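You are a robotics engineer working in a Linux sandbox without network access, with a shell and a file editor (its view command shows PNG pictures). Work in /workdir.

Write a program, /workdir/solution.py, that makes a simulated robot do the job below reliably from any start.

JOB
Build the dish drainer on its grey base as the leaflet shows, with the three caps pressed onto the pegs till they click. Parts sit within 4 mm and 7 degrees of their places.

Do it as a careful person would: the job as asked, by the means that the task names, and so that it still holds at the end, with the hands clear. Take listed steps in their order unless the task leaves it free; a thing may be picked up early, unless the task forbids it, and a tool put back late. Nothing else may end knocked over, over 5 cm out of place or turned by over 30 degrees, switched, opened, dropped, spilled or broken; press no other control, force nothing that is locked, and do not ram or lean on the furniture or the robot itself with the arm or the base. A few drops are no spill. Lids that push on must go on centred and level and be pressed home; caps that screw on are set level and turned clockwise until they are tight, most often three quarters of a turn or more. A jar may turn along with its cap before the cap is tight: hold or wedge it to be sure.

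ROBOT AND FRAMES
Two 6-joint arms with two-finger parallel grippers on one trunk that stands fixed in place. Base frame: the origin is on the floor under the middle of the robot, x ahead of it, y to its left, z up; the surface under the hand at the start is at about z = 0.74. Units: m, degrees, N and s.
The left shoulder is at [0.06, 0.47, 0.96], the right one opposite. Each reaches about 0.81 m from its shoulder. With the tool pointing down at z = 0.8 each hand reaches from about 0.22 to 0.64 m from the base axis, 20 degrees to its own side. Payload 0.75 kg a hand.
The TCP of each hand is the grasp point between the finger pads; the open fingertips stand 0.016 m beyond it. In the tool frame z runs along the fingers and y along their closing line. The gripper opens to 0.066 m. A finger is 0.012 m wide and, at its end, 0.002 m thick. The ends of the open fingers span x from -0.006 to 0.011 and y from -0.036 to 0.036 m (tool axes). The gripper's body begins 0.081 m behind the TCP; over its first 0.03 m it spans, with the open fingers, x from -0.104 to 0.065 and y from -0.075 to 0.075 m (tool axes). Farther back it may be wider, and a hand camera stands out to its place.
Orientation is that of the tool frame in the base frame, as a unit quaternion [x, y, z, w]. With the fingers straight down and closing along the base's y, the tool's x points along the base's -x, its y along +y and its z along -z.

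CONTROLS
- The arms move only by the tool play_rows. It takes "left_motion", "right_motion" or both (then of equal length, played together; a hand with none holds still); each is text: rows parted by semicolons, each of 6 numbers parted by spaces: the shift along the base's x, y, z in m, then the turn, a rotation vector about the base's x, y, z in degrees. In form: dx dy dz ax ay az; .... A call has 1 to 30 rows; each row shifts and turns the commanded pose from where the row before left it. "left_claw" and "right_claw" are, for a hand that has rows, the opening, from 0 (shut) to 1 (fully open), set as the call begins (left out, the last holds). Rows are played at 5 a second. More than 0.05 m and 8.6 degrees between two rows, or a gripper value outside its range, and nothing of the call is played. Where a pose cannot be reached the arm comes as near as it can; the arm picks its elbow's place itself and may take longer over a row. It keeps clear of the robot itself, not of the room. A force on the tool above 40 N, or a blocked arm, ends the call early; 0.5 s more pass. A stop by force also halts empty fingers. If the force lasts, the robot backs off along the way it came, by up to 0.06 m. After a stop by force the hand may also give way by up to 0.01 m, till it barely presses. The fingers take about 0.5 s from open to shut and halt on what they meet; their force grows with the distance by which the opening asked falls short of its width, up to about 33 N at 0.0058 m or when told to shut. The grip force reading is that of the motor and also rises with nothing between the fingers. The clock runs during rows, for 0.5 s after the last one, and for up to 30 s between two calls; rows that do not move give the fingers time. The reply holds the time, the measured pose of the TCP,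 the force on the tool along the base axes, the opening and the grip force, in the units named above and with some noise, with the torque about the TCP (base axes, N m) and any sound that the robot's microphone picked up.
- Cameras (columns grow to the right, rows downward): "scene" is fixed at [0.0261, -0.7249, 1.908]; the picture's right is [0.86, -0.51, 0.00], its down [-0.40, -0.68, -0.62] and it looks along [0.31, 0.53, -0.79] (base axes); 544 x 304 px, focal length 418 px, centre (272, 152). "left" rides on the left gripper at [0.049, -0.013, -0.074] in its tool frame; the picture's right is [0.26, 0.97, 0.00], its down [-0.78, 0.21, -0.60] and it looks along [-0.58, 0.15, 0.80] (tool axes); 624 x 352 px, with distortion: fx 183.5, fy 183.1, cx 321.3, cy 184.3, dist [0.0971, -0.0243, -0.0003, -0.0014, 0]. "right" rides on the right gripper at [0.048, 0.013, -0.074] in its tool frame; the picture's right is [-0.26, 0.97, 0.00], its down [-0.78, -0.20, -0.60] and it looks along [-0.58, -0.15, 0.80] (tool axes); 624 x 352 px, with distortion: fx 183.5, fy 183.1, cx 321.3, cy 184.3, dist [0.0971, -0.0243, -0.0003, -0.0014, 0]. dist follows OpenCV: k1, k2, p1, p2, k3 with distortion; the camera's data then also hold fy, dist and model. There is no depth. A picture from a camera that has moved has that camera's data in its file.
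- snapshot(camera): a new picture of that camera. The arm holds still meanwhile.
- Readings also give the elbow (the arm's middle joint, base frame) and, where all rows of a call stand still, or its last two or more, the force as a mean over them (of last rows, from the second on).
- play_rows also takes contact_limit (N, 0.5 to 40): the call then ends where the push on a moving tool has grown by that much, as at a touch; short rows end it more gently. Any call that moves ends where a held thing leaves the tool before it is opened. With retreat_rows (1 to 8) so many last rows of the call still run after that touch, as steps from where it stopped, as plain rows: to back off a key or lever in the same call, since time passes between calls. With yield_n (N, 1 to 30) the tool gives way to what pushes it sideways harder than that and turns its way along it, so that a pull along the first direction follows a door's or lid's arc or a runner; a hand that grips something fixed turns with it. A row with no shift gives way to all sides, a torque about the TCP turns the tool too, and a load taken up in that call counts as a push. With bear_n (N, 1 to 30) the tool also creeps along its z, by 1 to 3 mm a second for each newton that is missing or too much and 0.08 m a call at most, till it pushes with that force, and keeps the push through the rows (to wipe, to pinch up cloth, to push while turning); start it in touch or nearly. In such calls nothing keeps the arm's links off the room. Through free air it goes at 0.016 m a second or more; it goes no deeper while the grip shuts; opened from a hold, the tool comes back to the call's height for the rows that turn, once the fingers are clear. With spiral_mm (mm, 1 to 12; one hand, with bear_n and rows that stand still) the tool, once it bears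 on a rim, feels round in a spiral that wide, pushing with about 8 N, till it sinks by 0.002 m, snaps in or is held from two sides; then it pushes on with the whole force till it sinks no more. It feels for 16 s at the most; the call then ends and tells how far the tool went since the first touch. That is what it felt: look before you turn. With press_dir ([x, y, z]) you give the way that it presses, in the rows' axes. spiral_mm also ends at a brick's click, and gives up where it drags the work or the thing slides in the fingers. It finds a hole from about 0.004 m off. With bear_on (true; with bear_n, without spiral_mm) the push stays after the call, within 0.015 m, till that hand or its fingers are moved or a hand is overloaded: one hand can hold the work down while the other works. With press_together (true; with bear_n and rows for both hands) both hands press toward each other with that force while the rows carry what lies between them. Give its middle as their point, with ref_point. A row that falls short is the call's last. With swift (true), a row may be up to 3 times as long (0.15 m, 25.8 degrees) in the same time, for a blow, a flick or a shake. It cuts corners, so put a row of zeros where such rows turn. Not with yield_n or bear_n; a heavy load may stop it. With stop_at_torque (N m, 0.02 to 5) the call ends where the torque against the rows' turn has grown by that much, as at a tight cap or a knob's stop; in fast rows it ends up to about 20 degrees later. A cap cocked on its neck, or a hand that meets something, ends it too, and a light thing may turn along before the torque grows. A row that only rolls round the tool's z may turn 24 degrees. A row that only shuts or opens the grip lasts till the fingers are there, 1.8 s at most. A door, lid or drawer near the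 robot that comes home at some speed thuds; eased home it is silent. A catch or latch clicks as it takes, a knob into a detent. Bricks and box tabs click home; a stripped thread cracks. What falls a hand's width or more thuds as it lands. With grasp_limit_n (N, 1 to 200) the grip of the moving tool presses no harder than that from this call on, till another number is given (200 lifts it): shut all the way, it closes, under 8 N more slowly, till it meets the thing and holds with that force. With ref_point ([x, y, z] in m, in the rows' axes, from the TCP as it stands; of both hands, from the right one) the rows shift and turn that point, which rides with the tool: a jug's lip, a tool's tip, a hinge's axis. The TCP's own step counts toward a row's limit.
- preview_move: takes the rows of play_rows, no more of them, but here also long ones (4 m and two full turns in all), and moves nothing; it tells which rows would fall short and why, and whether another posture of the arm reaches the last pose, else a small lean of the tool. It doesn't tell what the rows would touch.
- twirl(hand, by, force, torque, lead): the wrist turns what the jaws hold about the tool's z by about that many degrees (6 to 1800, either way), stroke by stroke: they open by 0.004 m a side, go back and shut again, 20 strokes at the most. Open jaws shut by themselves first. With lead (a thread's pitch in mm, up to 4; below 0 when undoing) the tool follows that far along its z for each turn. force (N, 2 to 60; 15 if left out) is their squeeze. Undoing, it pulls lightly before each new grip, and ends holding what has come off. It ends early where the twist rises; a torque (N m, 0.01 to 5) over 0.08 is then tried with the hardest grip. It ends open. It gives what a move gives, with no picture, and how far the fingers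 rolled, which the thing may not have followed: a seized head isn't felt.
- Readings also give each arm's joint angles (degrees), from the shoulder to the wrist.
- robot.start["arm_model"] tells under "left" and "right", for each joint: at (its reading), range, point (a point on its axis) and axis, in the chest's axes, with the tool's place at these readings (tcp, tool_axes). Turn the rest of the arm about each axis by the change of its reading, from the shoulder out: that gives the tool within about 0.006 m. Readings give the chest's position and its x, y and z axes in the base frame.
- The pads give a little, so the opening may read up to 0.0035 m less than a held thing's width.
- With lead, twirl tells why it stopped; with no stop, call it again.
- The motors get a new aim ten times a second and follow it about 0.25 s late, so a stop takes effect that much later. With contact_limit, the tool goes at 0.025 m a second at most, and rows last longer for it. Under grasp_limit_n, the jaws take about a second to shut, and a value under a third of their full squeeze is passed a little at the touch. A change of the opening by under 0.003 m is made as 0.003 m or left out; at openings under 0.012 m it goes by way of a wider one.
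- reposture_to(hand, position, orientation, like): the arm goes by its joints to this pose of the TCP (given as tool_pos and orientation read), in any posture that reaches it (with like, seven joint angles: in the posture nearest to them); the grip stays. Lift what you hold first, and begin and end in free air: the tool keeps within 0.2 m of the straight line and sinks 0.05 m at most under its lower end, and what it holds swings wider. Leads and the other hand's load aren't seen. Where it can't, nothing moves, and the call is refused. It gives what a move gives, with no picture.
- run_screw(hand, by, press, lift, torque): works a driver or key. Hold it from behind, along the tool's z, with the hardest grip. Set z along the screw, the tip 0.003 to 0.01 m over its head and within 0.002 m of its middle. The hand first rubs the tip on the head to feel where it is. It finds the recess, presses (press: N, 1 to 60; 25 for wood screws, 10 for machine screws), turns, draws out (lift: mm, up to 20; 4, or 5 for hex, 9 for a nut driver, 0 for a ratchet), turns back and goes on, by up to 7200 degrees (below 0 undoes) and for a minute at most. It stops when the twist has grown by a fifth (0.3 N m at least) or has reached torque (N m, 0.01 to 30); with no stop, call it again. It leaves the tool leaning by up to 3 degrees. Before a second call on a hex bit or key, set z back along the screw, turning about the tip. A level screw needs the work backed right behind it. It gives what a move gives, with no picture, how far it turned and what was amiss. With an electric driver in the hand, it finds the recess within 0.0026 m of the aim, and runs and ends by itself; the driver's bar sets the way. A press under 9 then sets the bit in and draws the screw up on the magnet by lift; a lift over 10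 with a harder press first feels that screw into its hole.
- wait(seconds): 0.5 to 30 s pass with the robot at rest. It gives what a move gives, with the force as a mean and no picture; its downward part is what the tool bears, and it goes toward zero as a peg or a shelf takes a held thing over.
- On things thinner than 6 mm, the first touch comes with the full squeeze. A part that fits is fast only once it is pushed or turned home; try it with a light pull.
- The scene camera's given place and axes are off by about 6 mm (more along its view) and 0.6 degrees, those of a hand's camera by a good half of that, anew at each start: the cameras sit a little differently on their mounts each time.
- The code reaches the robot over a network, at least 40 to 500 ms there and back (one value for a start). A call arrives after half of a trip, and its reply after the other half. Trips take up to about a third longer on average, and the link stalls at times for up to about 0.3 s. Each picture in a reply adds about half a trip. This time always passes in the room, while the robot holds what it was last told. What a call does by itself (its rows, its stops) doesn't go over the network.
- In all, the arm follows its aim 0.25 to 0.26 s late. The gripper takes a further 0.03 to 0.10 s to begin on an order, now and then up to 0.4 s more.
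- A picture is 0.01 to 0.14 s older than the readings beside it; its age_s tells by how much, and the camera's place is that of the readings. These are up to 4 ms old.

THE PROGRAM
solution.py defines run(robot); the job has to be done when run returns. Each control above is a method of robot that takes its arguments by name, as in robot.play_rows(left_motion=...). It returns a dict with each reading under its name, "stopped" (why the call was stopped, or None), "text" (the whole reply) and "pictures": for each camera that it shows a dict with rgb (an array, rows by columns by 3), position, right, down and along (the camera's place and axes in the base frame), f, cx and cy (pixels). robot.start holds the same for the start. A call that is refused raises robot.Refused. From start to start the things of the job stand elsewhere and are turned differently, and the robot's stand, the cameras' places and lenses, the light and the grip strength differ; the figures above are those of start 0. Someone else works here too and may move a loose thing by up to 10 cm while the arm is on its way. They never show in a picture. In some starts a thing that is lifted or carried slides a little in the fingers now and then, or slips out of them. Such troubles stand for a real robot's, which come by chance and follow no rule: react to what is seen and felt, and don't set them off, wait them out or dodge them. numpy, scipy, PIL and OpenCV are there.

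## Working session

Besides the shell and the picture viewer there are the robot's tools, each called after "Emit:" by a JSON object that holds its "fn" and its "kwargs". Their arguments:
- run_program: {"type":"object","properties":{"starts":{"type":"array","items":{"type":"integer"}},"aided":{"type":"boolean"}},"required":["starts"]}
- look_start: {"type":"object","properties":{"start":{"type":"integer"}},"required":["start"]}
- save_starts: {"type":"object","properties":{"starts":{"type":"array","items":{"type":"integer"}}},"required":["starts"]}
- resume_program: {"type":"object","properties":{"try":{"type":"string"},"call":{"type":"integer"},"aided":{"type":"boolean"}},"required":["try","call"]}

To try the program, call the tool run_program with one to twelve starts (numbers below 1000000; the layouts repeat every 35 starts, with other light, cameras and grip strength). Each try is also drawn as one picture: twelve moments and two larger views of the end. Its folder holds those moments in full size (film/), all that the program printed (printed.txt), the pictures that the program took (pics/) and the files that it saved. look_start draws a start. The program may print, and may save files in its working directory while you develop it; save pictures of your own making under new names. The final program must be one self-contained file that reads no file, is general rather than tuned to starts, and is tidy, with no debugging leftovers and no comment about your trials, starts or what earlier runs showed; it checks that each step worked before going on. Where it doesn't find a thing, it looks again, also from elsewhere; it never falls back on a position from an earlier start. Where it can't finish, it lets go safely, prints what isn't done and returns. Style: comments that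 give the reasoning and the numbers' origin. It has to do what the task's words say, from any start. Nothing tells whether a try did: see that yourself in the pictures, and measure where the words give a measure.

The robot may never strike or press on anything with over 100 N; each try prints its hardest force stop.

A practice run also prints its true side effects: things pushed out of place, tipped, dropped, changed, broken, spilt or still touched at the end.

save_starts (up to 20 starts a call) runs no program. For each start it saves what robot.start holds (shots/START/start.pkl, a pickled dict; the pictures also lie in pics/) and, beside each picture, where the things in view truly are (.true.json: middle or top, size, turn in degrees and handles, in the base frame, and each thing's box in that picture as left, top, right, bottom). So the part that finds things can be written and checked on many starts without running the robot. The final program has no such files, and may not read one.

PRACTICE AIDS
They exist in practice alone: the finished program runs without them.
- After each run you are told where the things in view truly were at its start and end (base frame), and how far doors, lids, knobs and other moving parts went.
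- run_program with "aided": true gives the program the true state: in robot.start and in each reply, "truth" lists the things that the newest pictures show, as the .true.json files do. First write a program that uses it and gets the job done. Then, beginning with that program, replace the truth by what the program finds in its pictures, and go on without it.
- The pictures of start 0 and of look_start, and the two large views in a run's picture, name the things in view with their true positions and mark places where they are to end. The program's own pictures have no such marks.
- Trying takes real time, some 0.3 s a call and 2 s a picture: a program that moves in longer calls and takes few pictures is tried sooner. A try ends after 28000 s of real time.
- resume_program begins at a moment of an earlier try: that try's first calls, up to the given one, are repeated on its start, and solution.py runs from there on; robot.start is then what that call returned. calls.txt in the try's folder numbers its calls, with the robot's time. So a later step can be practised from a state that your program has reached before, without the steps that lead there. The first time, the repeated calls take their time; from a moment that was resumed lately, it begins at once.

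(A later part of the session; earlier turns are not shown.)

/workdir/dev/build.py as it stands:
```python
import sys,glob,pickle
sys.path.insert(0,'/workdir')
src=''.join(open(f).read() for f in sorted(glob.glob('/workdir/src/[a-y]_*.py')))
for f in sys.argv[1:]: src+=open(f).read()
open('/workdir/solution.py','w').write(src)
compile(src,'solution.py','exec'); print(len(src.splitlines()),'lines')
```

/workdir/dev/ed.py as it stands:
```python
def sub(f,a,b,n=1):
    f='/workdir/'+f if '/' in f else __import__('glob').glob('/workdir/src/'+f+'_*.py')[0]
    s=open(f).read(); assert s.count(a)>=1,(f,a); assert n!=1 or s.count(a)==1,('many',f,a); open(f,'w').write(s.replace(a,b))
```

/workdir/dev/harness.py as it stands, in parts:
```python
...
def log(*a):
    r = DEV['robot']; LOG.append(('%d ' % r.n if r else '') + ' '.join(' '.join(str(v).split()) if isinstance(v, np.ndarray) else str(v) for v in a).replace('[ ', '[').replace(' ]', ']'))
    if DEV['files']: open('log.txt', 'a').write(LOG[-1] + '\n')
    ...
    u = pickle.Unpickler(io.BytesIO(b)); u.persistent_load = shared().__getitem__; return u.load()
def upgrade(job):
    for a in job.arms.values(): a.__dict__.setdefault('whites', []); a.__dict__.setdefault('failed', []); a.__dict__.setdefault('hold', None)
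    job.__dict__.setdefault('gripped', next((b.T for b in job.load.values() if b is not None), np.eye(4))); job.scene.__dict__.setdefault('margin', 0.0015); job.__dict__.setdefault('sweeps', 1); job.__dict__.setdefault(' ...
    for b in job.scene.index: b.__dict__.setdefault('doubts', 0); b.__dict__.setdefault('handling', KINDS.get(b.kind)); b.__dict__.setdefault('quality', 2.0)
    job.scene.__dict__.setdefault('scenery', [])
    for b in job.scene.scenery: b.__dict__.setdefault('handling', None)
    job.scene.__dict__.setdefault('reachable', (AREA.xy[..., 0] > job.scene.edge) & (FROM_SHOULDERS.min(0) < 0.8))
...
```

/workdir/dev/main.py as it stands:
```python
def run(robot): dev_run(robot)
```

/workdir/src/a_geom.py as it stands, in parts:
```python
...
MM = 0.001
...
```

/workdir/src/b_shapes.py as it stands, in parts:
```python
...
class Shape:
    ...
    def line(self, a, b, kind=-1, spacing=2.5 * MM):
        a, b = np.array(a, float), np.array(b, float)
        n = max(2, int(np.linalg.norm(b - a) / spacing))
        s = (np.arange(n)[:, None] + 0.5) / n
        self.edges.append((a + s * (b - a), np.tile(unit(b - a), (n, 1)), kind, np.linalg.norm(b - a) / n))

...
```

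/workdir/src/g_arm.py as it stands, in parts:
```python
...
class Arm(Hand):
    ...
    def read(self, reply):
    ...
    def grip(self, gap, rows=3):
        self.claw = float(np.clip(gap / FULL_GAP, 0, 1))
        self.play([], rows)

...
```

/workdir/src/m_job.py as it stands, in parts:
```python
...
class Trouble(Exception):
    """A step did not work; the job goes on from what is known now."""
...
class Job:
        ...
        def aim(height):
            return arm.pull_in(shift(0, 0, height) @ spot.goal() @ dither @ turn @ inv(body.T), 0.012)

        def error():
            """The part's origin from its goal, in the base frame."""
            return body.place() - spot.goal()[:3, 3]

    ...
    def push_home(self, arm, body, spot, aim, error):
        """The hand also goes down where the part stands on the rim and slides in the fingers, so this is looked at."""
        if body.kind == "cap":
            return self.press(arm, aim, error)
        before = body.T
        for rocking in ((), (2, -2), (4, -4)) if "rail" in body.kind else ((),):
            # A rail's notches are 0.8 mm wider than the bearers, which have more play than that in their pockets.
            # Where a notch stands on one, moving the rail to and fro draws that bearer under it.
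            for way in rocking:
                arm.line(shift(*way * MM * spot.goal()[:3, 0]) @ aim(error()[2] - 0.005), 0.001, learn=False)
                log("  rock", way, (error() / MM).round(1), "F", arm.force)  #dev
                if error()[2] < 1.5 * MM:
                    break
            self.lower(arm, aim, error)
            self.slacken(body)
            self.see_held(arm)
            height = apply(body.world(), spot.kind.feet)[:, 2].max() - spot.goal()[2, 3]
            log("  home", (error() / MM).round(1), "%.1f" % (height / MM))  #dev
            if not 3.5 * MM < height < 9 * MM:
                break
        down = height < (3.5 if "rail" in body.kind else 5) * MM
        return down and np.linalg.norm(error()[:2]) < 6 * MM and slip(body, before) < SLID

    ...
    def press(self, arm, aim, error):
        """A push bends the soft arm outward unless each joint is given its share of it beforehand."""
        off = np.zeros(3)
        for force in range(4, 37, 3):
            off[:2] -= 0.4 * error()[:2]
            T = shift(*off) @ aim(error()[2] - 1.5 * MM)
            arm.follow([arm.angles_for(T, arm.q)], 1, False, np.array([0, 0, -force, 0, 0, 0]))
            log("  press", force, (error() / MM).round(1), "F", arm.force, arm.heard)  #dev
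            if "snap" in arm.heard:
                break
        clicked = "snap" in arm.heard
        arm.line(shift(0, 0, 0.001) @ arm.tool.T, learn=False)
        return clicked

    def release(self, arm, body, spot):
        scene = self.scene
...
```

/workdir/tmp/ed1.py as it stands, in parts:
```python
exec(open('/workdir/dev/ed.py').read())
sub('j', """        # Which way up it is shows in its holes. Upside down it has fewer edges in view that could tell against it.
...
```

View /workdir/tmp/m.jpg

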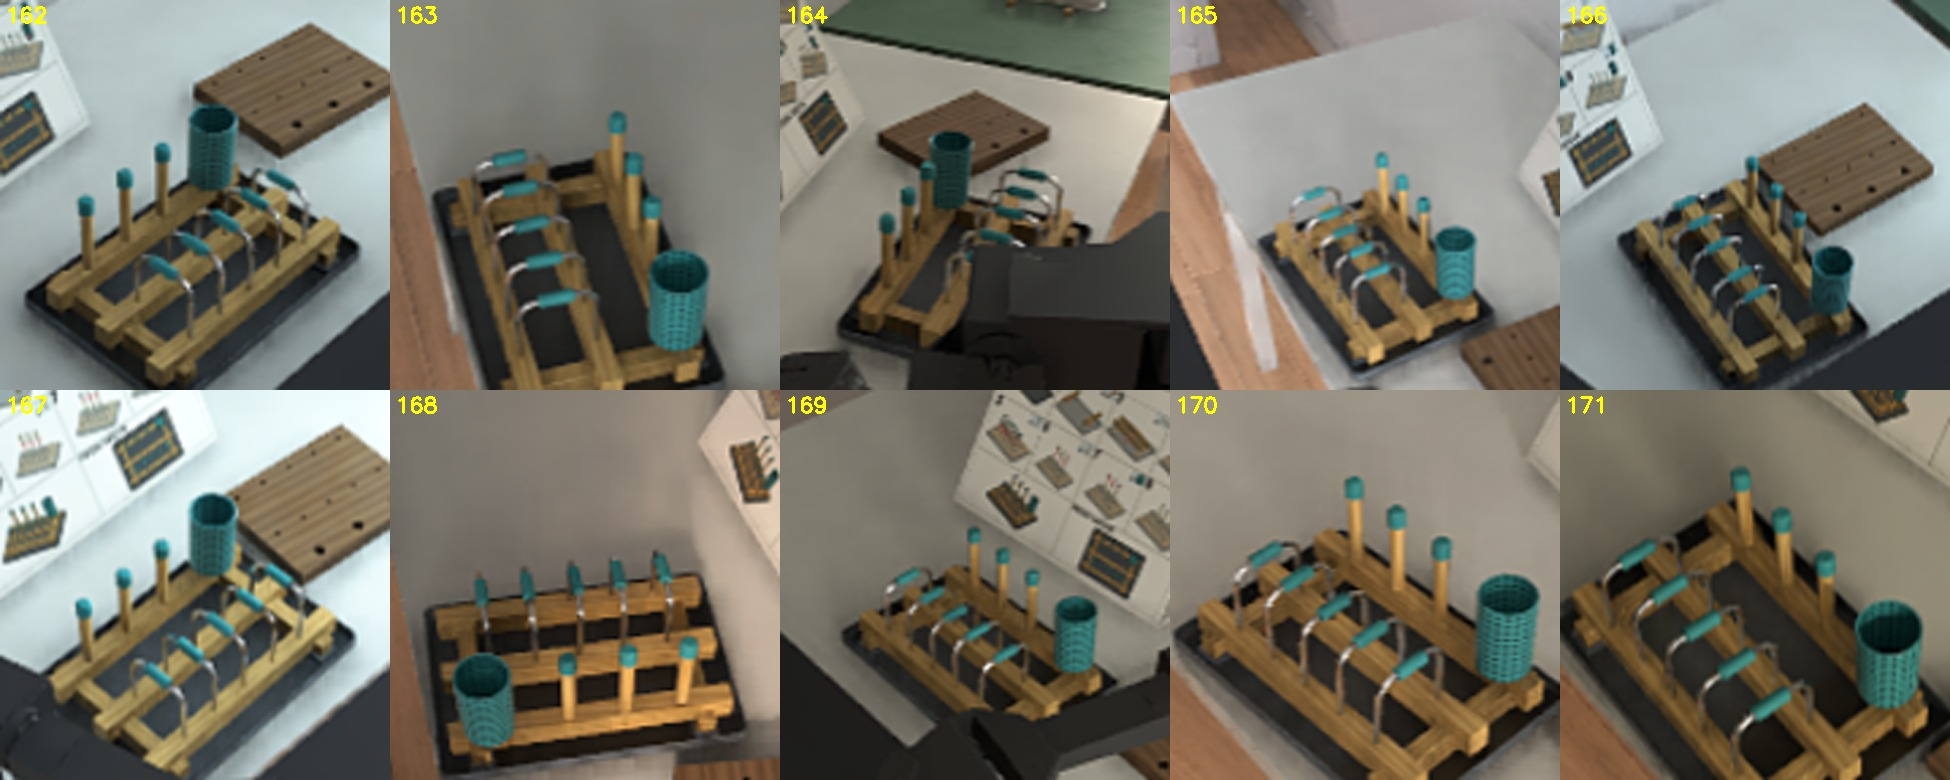

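```bash
cd /workdir; sed -n 95,150p src/j_scene.py; grep -n "heard" src/*.py | grep -v "#dev"; grep -h "  press" runs/046_start15[24]/log.txt | cut -c1-80 | head -16
```

```text
    def vacate(self, body):
        if spot := self.spot_of(body):
            spot.body = None

    @contextlib.contextmanager
    def imagined(self):
        saved = self.save()
        spots = {spot: spot.body for spots in (*self.seats.values(), *self.slots.values()) for spot in spots}
        yield
        self.restore(saved)
        for spot, body in spots.items():
            spot.body = body

    def imagine(self, body, spot):
        self.vacate(body)
        body.T, body.parent, spot.body = spot.T, spot.parent, body

    def lose(self, body):
        """The body is not where it was thought; that place is kept as where to look first."""
        self.forget(body)
        self.vacate(body)
        body.T, body.parent, body.doubts = body.world(), None, 0

    def settle(self, body):
        """Tells from a part's pose whether it is home in a seat or slot, stands on the table or lies astray."""
        X, feet = body.world(), KINDS[body.kind].feet
        self.vacate(body)
        body.handling = handling(body.kind, X)
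        lean = np.cross(X[:3, 2], UP)
        upright = pose(rot(lean) @ X[:3, :3], X[:3, 3])
        for spot in self.spots(body.kind):
            goal = spot.goal()
            # Of the headings in which the part looks alike it takes the seat's, since other seats follow it.
            turn = max(spot.kind.turns, key=lambda turn: goal[:3, 0] @ (X @ turn)[:3, 0])
            off = apply(X @ turn, feet) - apply(goal, feet)
            # A seat leaves under 2 mm of play, and what stands on its rim is 7 mm higher at least; so a part that
            # is no higher than its seat is in it. One that others are seated on is there, however little of it shows.
            measure = 1 + 2 * any(seat.body and spot in seat.supports for seats in self.seats.values() for seat in seats)
            down = -0.01 < off[:, 2].min() and off[:, 2].max() < 0.0035 * measure
            near = np.linalg.norm(off[:, :2], axis=1).max() < 0.0045 * measure
            if spot.body is None and down and near and X[2, 2] > np.cos(5 * DEG * measure):
                T = shift(0, 0, goal[2, 3] - X[2, 3]) @ (X if body.kind in IN_HOLE else upright) @ turn
                spot.body = body
                return self.put(body, inv(spot.parent.world()) @ T, IN_HOLE.get(body.kind, level(0.7, 0.3)), spot.parent)
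        for floor, parent in ((TABLE_Z, None), (TABLE_Z + 0.006, self.tray)):
            if np.abs(apply(X, feet)[:, 2] - floor).max() < 0.0028 and X[2, 2] > np.cos(5 * DEG):
                T = shift(0, 0, floor - X[2, 3]) @ upright
                return self.put(body, T if parent is None else inv(parent.T) @ T, level(1, 0.5), parent)
        if len(body.handling.turns) > 2:    # a round part is described with its y level, so that a grasp closes level
            X = X @ flat(0, 0, np.arctan2(-X[2, 1], -X[2, 0]))
        return self.put(body, X, sigma(1.5, 1.5, 1.5, 2, 2, 1))

    def obstacles(self, *without):
        return Obstacles((body.shape, body.world()) for body in self.bodies + self.scenery if body not in without)

    def prior(self, body):
src/g_arm.py:41:        self.heard = " ".join(line for line in reply.get("text", "").splitlines() if line.startswith("heard"))
src/m_job.py:488:            if "snap" in arm.heard:
src/m_job.py:490:        clicked = "snap" in arm.heard
565   press 4 [0.4 1.4 4.7] F [1.1 2.3 2.6] 
566   press 7 [-0.3 -1.4 2.4] F [8.1 13.5 2.2] 
567   press 10 [1.1 0.7 1.9] F [-5.7 -9.8 7.4] 
568   press 13 [0.7 0.8 1.8] F [-0.1 -0.8 9.5] 
569   press 16 [-1.2 -1.2 1.9] F [6.5 9. 7.3] 
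570   press 19 [0.4 0.5 1.5] F [-3.6 -6.7 13.5] 
571   press 22 [-0.1 -0.3 0.3] F [5.2 6.3 17.6] heard: snap
605   press 4 [-0.1 -1.7 5.2] F [8.4 9.1 0.4] 
606   press 7 [-0.4 -1.1 2.] F [0.2 -0.7 6.4] 
607   press 10 [1.2 1.7 1.7] F [-5.1 -5.8 6.1] 
608   press 13 [-0.2 -0.1 2.] F [7.5 8.3 5.8] 
609   press 16 [1.2 0.9 1.5] F [-4.9 -7.4 10.3] 
610   press 19 [-0.3 1.4 0.2] F [5.3 7.2 16.7] heard: snap
646   press 4 [-1.2 -1. 5.1] F [8.5 9.3 -0.5] 
647   press 7 [0.6 0.6 1.6] F [-7. -6.1 3.1] 
648   press 10 [0.5 0.1 1.5] F [7.8 7.5 4.1] 
```

```bash
cd /workdir; grep -n "class Spot" -A16 src/j_scene.py; cat > tmp/f47.py <<'EOF'
import cv2,glob,numpy as np,sys
rows=[]
for s in sys.argv[2:]:
    fs=sorted(glob.glob(f'/workdir/runs/{sys.argv[1]}_start{s}/film/*.png')); ims=[]
    for f in fs:
        im=cv2.resize(cv2.imread(f),(480,300),interpolation=cv2.INTER_AREA); cv2.putText(im,s+' '+f.split('_')[-1][:-4],(5,20),0,.6,(0,255,255),2); ims.append(im)
    rows+=[np.hstack(ims[i:i+4]) for i in (0,4,8)]
cv2.imwrite('/workdir/tmp/m.jpg',np.vstack(rows),[1,90])
EOF
python3 tmp/f47.py 047 163 167
```

```text
34:class Spot:
35-    """A place for a part: its pose under a parent, how deep it goes in there, and the part that is in it."""
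36-
37-    def __init__(self, kind, T, parent=None, entry=0.0):
38-        self.kind, self.T, self.parent, self.entry = kind, T, parent, entry
39-        self.supports, self.body = [], None
40-
41-    def goal(self):
42-        """A seat follows the parts under it, which have some play in their own seats."""
43-        if not self.supports or any(seat.body is None for seat in self.supports):
44-            return self.T if self.parent is None else self.parent.world() @ self.T
45-        poses = [seat.body.world() @ inv(seat.T) @ self.T for seat in self.supports]
46-        if len(poses) == 1:
47-            return poses[0]
48-        a, b = (apply(T, (apply(inv(self.T), seat.T[:3, 3])[0], 0, 0)) for T, seat in zip(poses, self.supports))
49-        return flat(*(a + b)[:2] / 2, np.arctan2(*(b - a)[1::-1]), (self.parent.world() @ self.T)[2, 3])
50-
```

View /workdir/tmp/m.jpg

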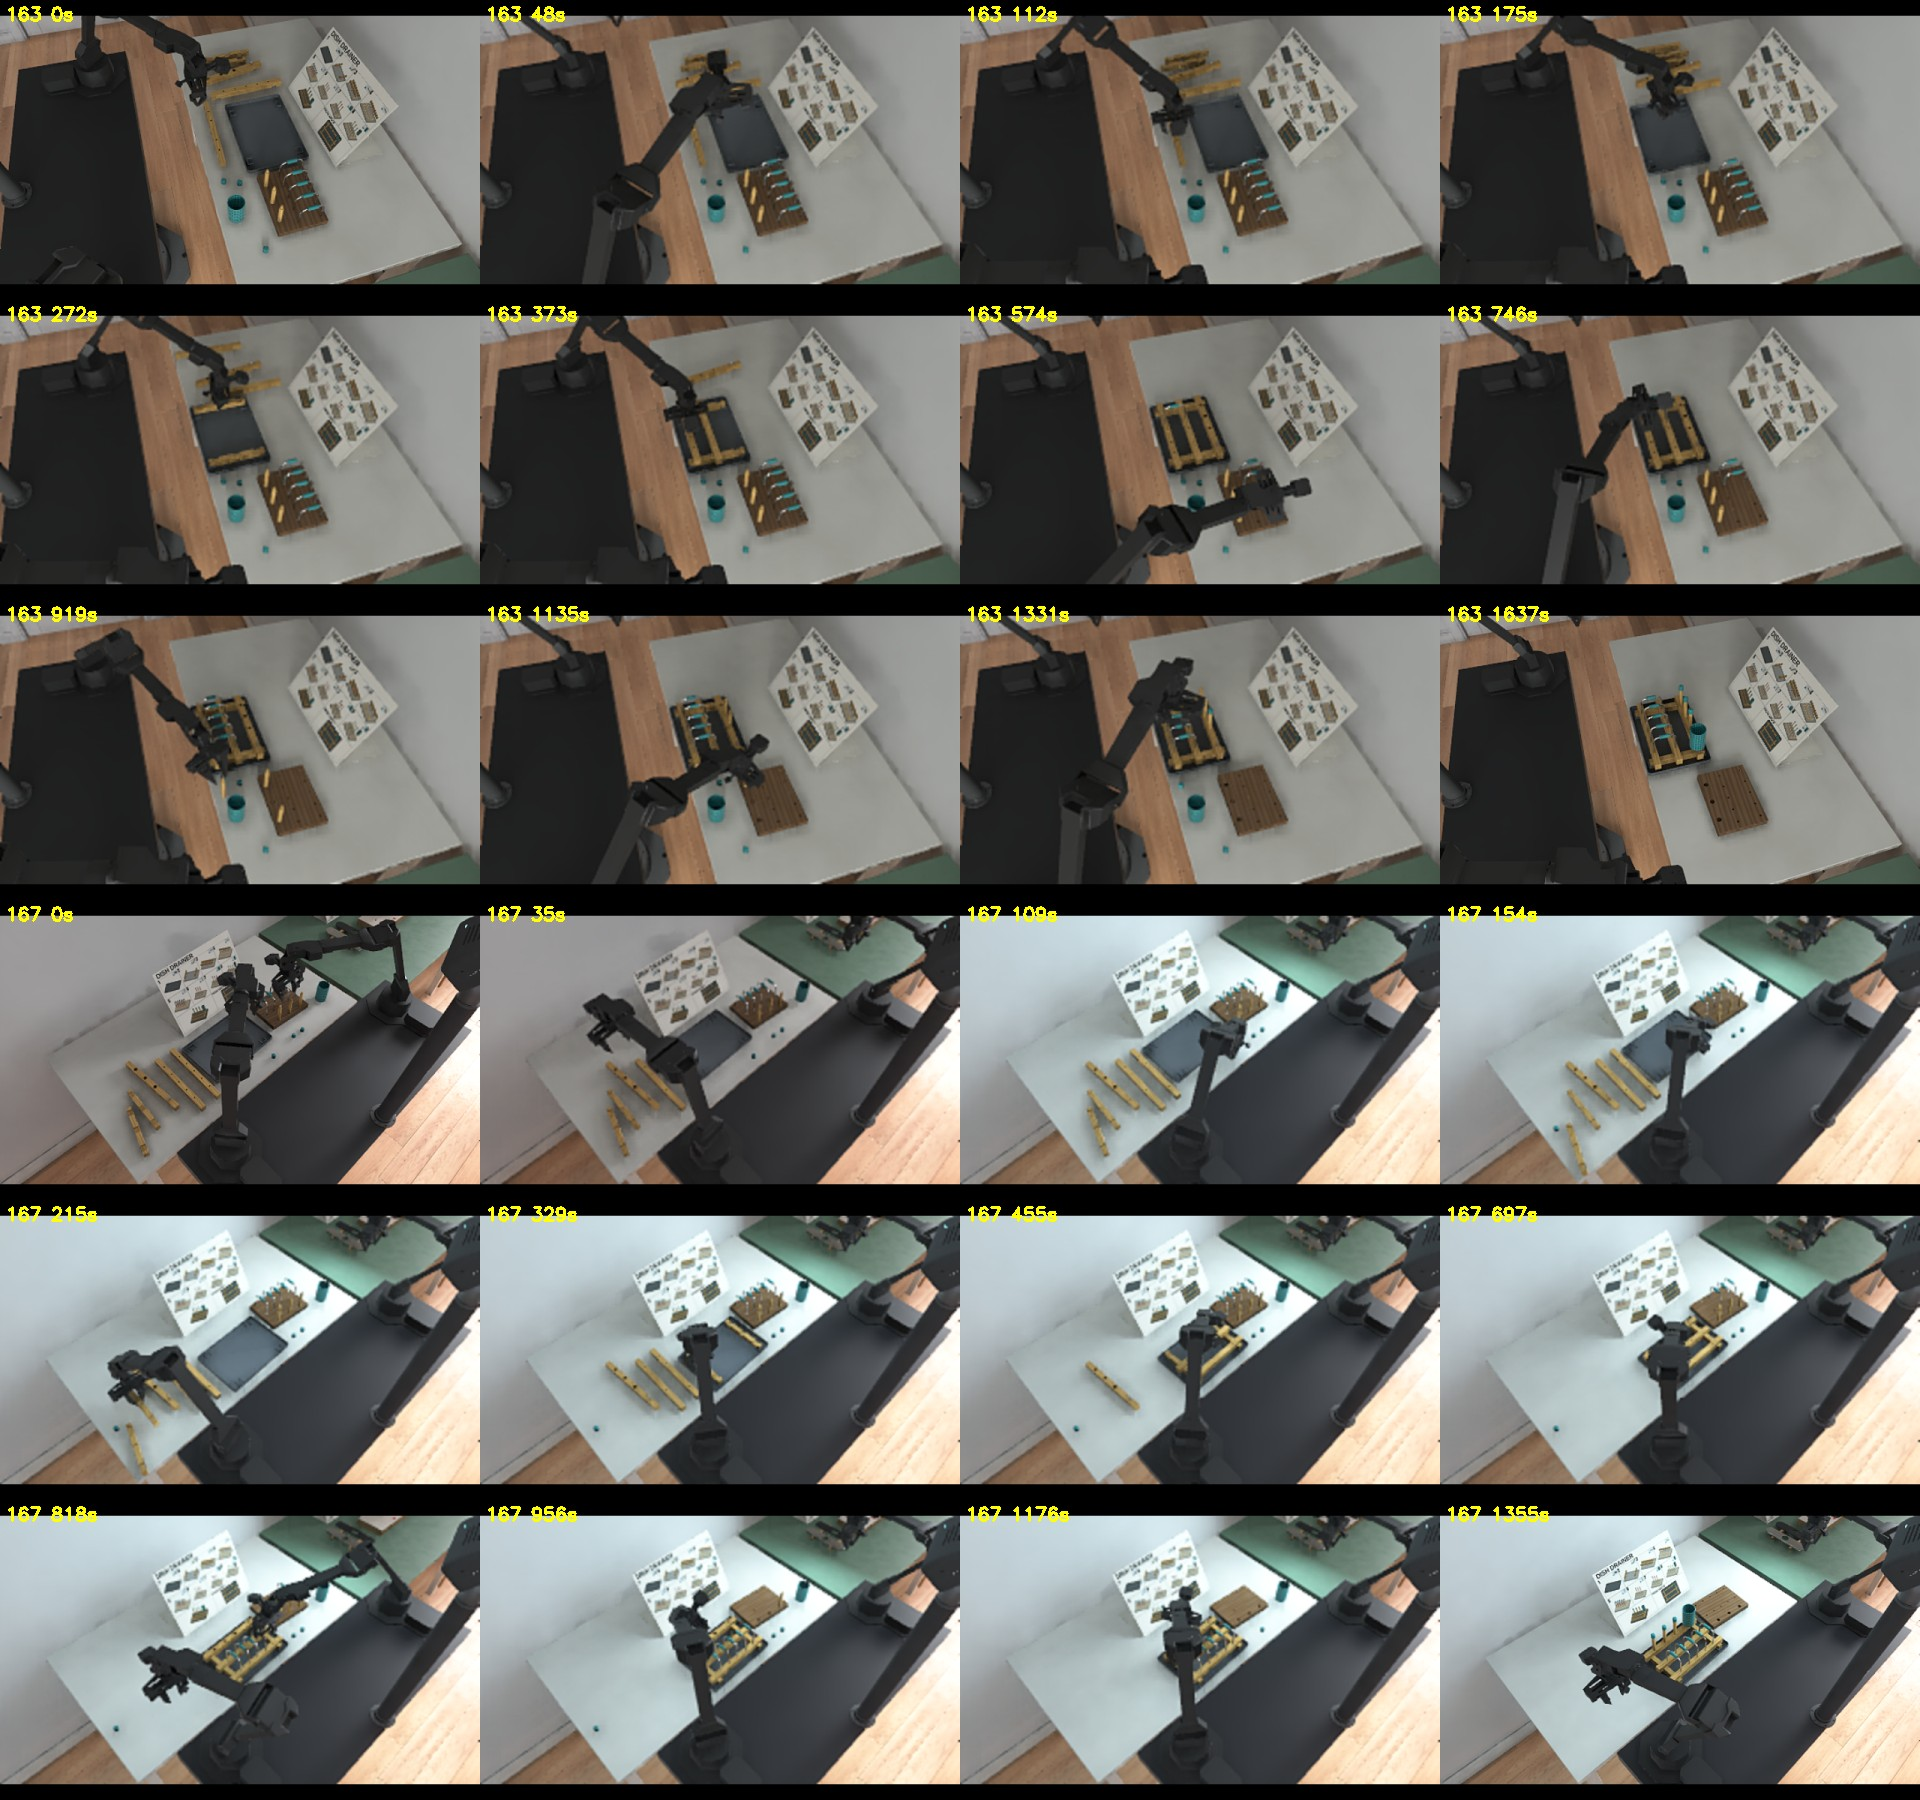

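```bash
cd /workdir; awk '$2>105 && $2<160 && /snapshot/' runs/047_start167/calls.txt | tr '\n' ';'; echo; python3 - <<'EOF'
import glob,json,cv2,numpy as np
d='/workdir/runs/047_start167/'
snaps=[l.split() for l in open(d+'calls.txt') if 'snapshot' in l]
fs=sorted([f for f in glob.glob(d+'pics/*.png') if '/000_' not in f and 'scene' not in f],key=lambda f:int(f.split('/')[-1].split('_')[0]))
print(len(snaps),len(fs)); ims=[]
for s,f in zip(snaps,fs):
    if 108<float(s[1])<160:
        im=cv2.imread(f); cv2.putText(im,s[1],(5,22),0,.7,(0,255,255),2); ims.append(im)
ims=ims[-9:]; ims+=[ims[0]*0]*(-len(ims)%3)
cv2.imwrite('/workdir/tmp/m.jpg',np.vstack([np.hstack(ims[i:i+3]) for i in range(0,len(ims),3)]))
EOF
```

```text
44 105.7 s snapshot;46 107.7 s snapshot;50 113.2 s snapshot;54 121.8 s snapshot;56 123.8 s snapshot;61 130.6 s snapshot;65 138.6 s snapshot;69 142.9 s snapshot;73 147.1 s snapshot;
211 211
```

View /workdir/tmp/m.jpg

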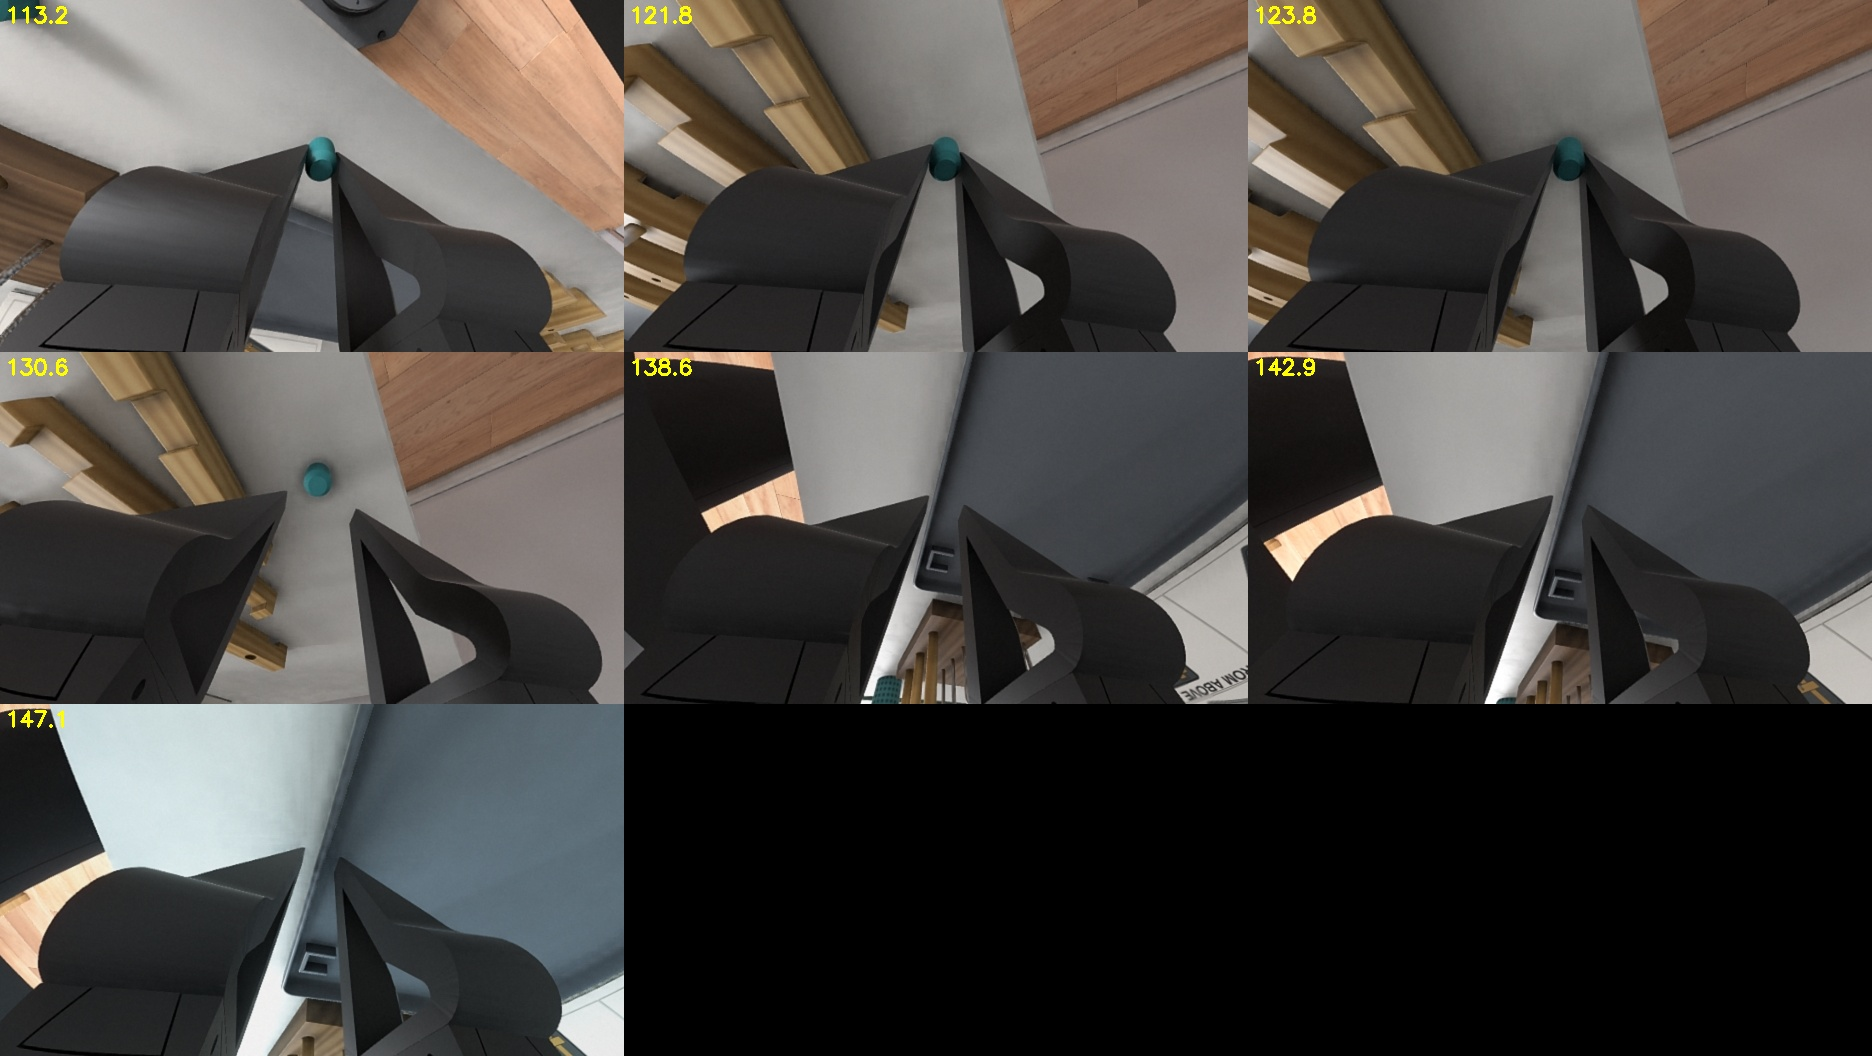

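```bash
cd /workdir; export OMP_NUM_THREADS=1; python3 - <<'EOF'
exec(open('/workdir/dev/ed.py').read())
sub('j','''        self.supports, self.body = [], None
''','''        self.supports, self.body, self.clicked = [], None, False
''')
sub('j','''            near = np.linalg.norm(off[:, :2], axis=1).max() < 0.0045 * measure
''','''            down &= body.kind != "cap" or spot.clicked      # a loose cap stands only 2 mm higher than a fast one
            near = np.linalg.norm(off[:, :2], axis=1).max() < 0.0045 * measure
''')
sub('m','''            return self.press(arm, aim, error)
''','''            spot.clicked = self.press(arm, aim, error)
            return spot.clicked
''')
sub('m','''        return clicked

''','''        return clicked or "snap" in arm.heard

''')
EOF
sed -i "s/^def upgrade(job):/def upgrade(job):\n    for ss in (*job.scene.seats.values(), *job.scene.slots.values()):\n        for s in ss: s.__dict__.setdefault('clicked', s.body is not None)/" dev/harness.py
cat > dev/unclick.py <<'EOF'

_press = Job.press
def press(self, arm, aim, error):
    if getattr(self, 'hacked', False): return _press(self, arm, aim, error)
    self.hacked = True
    for h in (0.004, 0.001): arm.line(aim(h), 0.002, learn=False)
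    log('HACK', (error() / MM).round(1), arm.heard)
    arm.grip(0.03)
    raise Trouble('the cap has slipped out')
Job.press = press
EOF
grep -n "clicked" src/*.py; grep -n "spots(" src/j_scene.py | head; sed -n '/def spots/,/def spot_of/p' src/j_scene.py; grep "CK cap" runs/046_start152/log.txt; python3 dev/build.py dev/harness.py dev/unclick.py dev/main.py
```

```text
src/j_scene.py:39:        self.supports, self.body, self.clicked = [], None, False
src/j_scene.py:134:            down &= body.kind != "cap" or spot.clicked      # a loose cap stands only 2 mm higher than a fast one
src/m_job.py:452:            spot.clicked = self.press(arm, aim, error)
src/m_job.py:453:            return spot.clicked
src/m_job.py:491:        clicked = "snap" in arm.heard
src/m_job.py:493:        return clicked or "snap" in arm.heard
80:    def spots(self, kind):
125:        for spot in self.spots(body.kind):
230:        seats = [spot.goal() for spot in self.spots(body.kind) if spot.body is None and spot.parent in self.bodies]
    def spots(self, kind):
        """The seats and slots for this sort of part, as far as what carries them is there."""
        spots = self.seats.get(kind, []) + self.slots.get(kind, [])
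        return [spot for spot in spots if all(seat.body for seat in spot.supports)]

    def spot_of(self, body):
532 CK cap t None
576 CK cap t None
615 CK cap t None
3069 lines
```

```bash
cd /workdir; echo 046_start152/ck0532.pkl > dev/resume.txt
```

```text
(no output)
```

Emit:
{"fn": "resume_program", "kwargs": {"try": "046_start152", "call": 532, "aided": true}}

```text
start 152: the program ran to its end; ended at 1106 s after 207 calls; force stops 0; side effects: none; picture: runs/048_start152/film.png
truly, at the start (base frame, m): drainer base middle [0.389, -0.059, 0.75], turned -87.0 degrees; notched bearer middle [0.45, 0.352, 0.753], turned -97.0 degrees; notched bearer middle [0.351, 0.444, 0.753], turned 83.0 degrees; hoop rail middle [0.413, 0.151, 0.754], turned -3.0 degrees; hoop rail middle [0.421, 0.206, 0.754], turned 1.0 degrees; peg rail middle [0.429, 0.266, 0.761], turned 0.0 degrees; plate hoop middle [0.54, -0.287, 0.794], turned -86.0 degrees; plate hoop middle [0.543, -0.331, 0.794], turned -86.0 degrees; plate hoop middle [0.546, -0.374, 0.794], turned -86.0 degrees; plate hoop middle [0.549, -0.418, 0.794], turned -86.0 degrees; plate hoop middle [0.552, -0.462, 0.794], turned -86.0 degrees; glass peg middle [0.449, -0.315, 0.8], turned -86.0 degrees; glass peg middle [0.453, -0.381, 0.8], turned -86.0 degrees; glass peg middle [0.458, -0.447, 0.8], turned -86.0 degrees; cutlery cup middle [0.313, -0.281, 0.785], turned 21.0 degrees; peg cap middle [0.553, -0.199, 0.749], turned 156.0 degrees
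truly, at the end (base frame, m): drainer base middle [0.382, -0.06, 0.75], turned -87.0 degrees; notched bearer middle [0.376, 0.06, 0.759], turned -87.0 degrees; notched bearer middle [0.388, -0.18, 0.759], turned 93.0 degrees; hoop rail middle [0.382, -0.06, 0.771], turned -87.0 degrees; hoop rail middle [0.306, -0.063, 0.771], turned -87.0 degrees; peg rail middle [0.458, -0.056, 0.778], turned -87.0 degrees; plate hoop middle [0.34, 0.035, 0.817], turned -87.0 degrees; plate hoop middle [0.342, -0.012, 0.817], turned -87.0 degrees; plate hoop middle [0.349, -0.159, 0.817], turned -87.0 degrees; plate hoop middle [0.347, -0.109, 0.817], turned -87.0 degrees; plate hoop middle [0.345, -0.061, 0.817], turned -87.0 degrees; glass peg middle [0.459, -0.08, 0.823], turned -102.0 degrees; glass peg middle [0.457, -0.021, 0.823], turned -132.0 degrees; glass peg middle [0.454, 0.039, 0.823], turned -116.0 degrees; cutlery cup middle [0.464, -0.164, 0.829], turned 24.0 degrees; peg cap middle [0.454, 0.039, 0.875], turned 108.0 degrees
Trouble: the cap has slipped out
The drainer is built.
739 JUDGE ok br0.3 br0.3 hl0.0 hl1.0 pl0.5 hp1.5 hp2.1 hp1.1 hp1.0 hp1.4 pg0.2 pg1.4 pg1.4 cp0.7 cp1.4 calls 739 t 1105.5 cpu 33
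```

```bash
cd /workdir; grep -E "PICK|PLACE|TROUBLE|EXAMINE|END|SEARCH|found|HACK|snap" runs/048_start152/log.txt | cut -c1-120; python3 dev/build.py dev/harness.py dev/main.py
```

```text
532 PICK right cap [0.547 -0.194 0.74] reach 0.519 lean 28 q456 34 51 -91
544 PLACE right cap [0.445 0.043 0.866] reach 0.575 lean 22 q456 -2 60 6
558 HACK [0.3 0.6 2.7] 
559 TROUBLE the cap has slipped out 
560 SEARCH close ('cap', array([0.446, 0.044, 0.869]))
573   found cap [0.444 0.044 0.868] False up 1.00
573 PICK right cap [0.407 -0.547 0.74] reach 0.360 lean 20 q456 31 41 -123
591 PLACE right cap [0.448 -0.015 0.866] reach 0.542 lean 20 q456 -1 56 2
609   !! heard: snap
609   press 22 [1.6 1.3 -0.3] F [-3.8 -5.6 13.] heard: snap
614   END [0.3 0.2 0.8 -0.1 0. -0.]
614 PICK right cap [0.322 -0.534 0.74] reach 0.294 lean 20 q456 29 39 -142
628 PLACE right cap [0.451 -0.075 0.866] reach 0.500 lean 20 q456 1 49 -4
646   !! heard: snap
646   press 22 [0.9 1.1 0.3] F [-5. -5.1 15.1] heard: snap
651   END [-0.1 0. 1. -0. -0. 0.]
651 PICK left cap [0.444 0.044 0.869] reach 0.523 lean 19 q456 7 54 -15
664 PLACE left cap [0.445 0.044 0.866] reach 0.517 lean 20 q456 3 51 -9
677   !! heard: snap
677   press 16 [0.6 -0.4 -0.2] F [4.1 -5.2 15.7] heard: snap
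682   END [0. 0.6 0.9 -0. 0. -0.]
682 PICK right cup [0.307 -0.277 0.74] reach 0.319 lean 0 q456 0 41 -82
697 PLACE right cup [0.456 -0.16 0.785] reach 0.513 lean 1 q456 -1 69 -84
717   END [-0.2 0.4 1.2 0. 0.7 0.]
3059 lines
```

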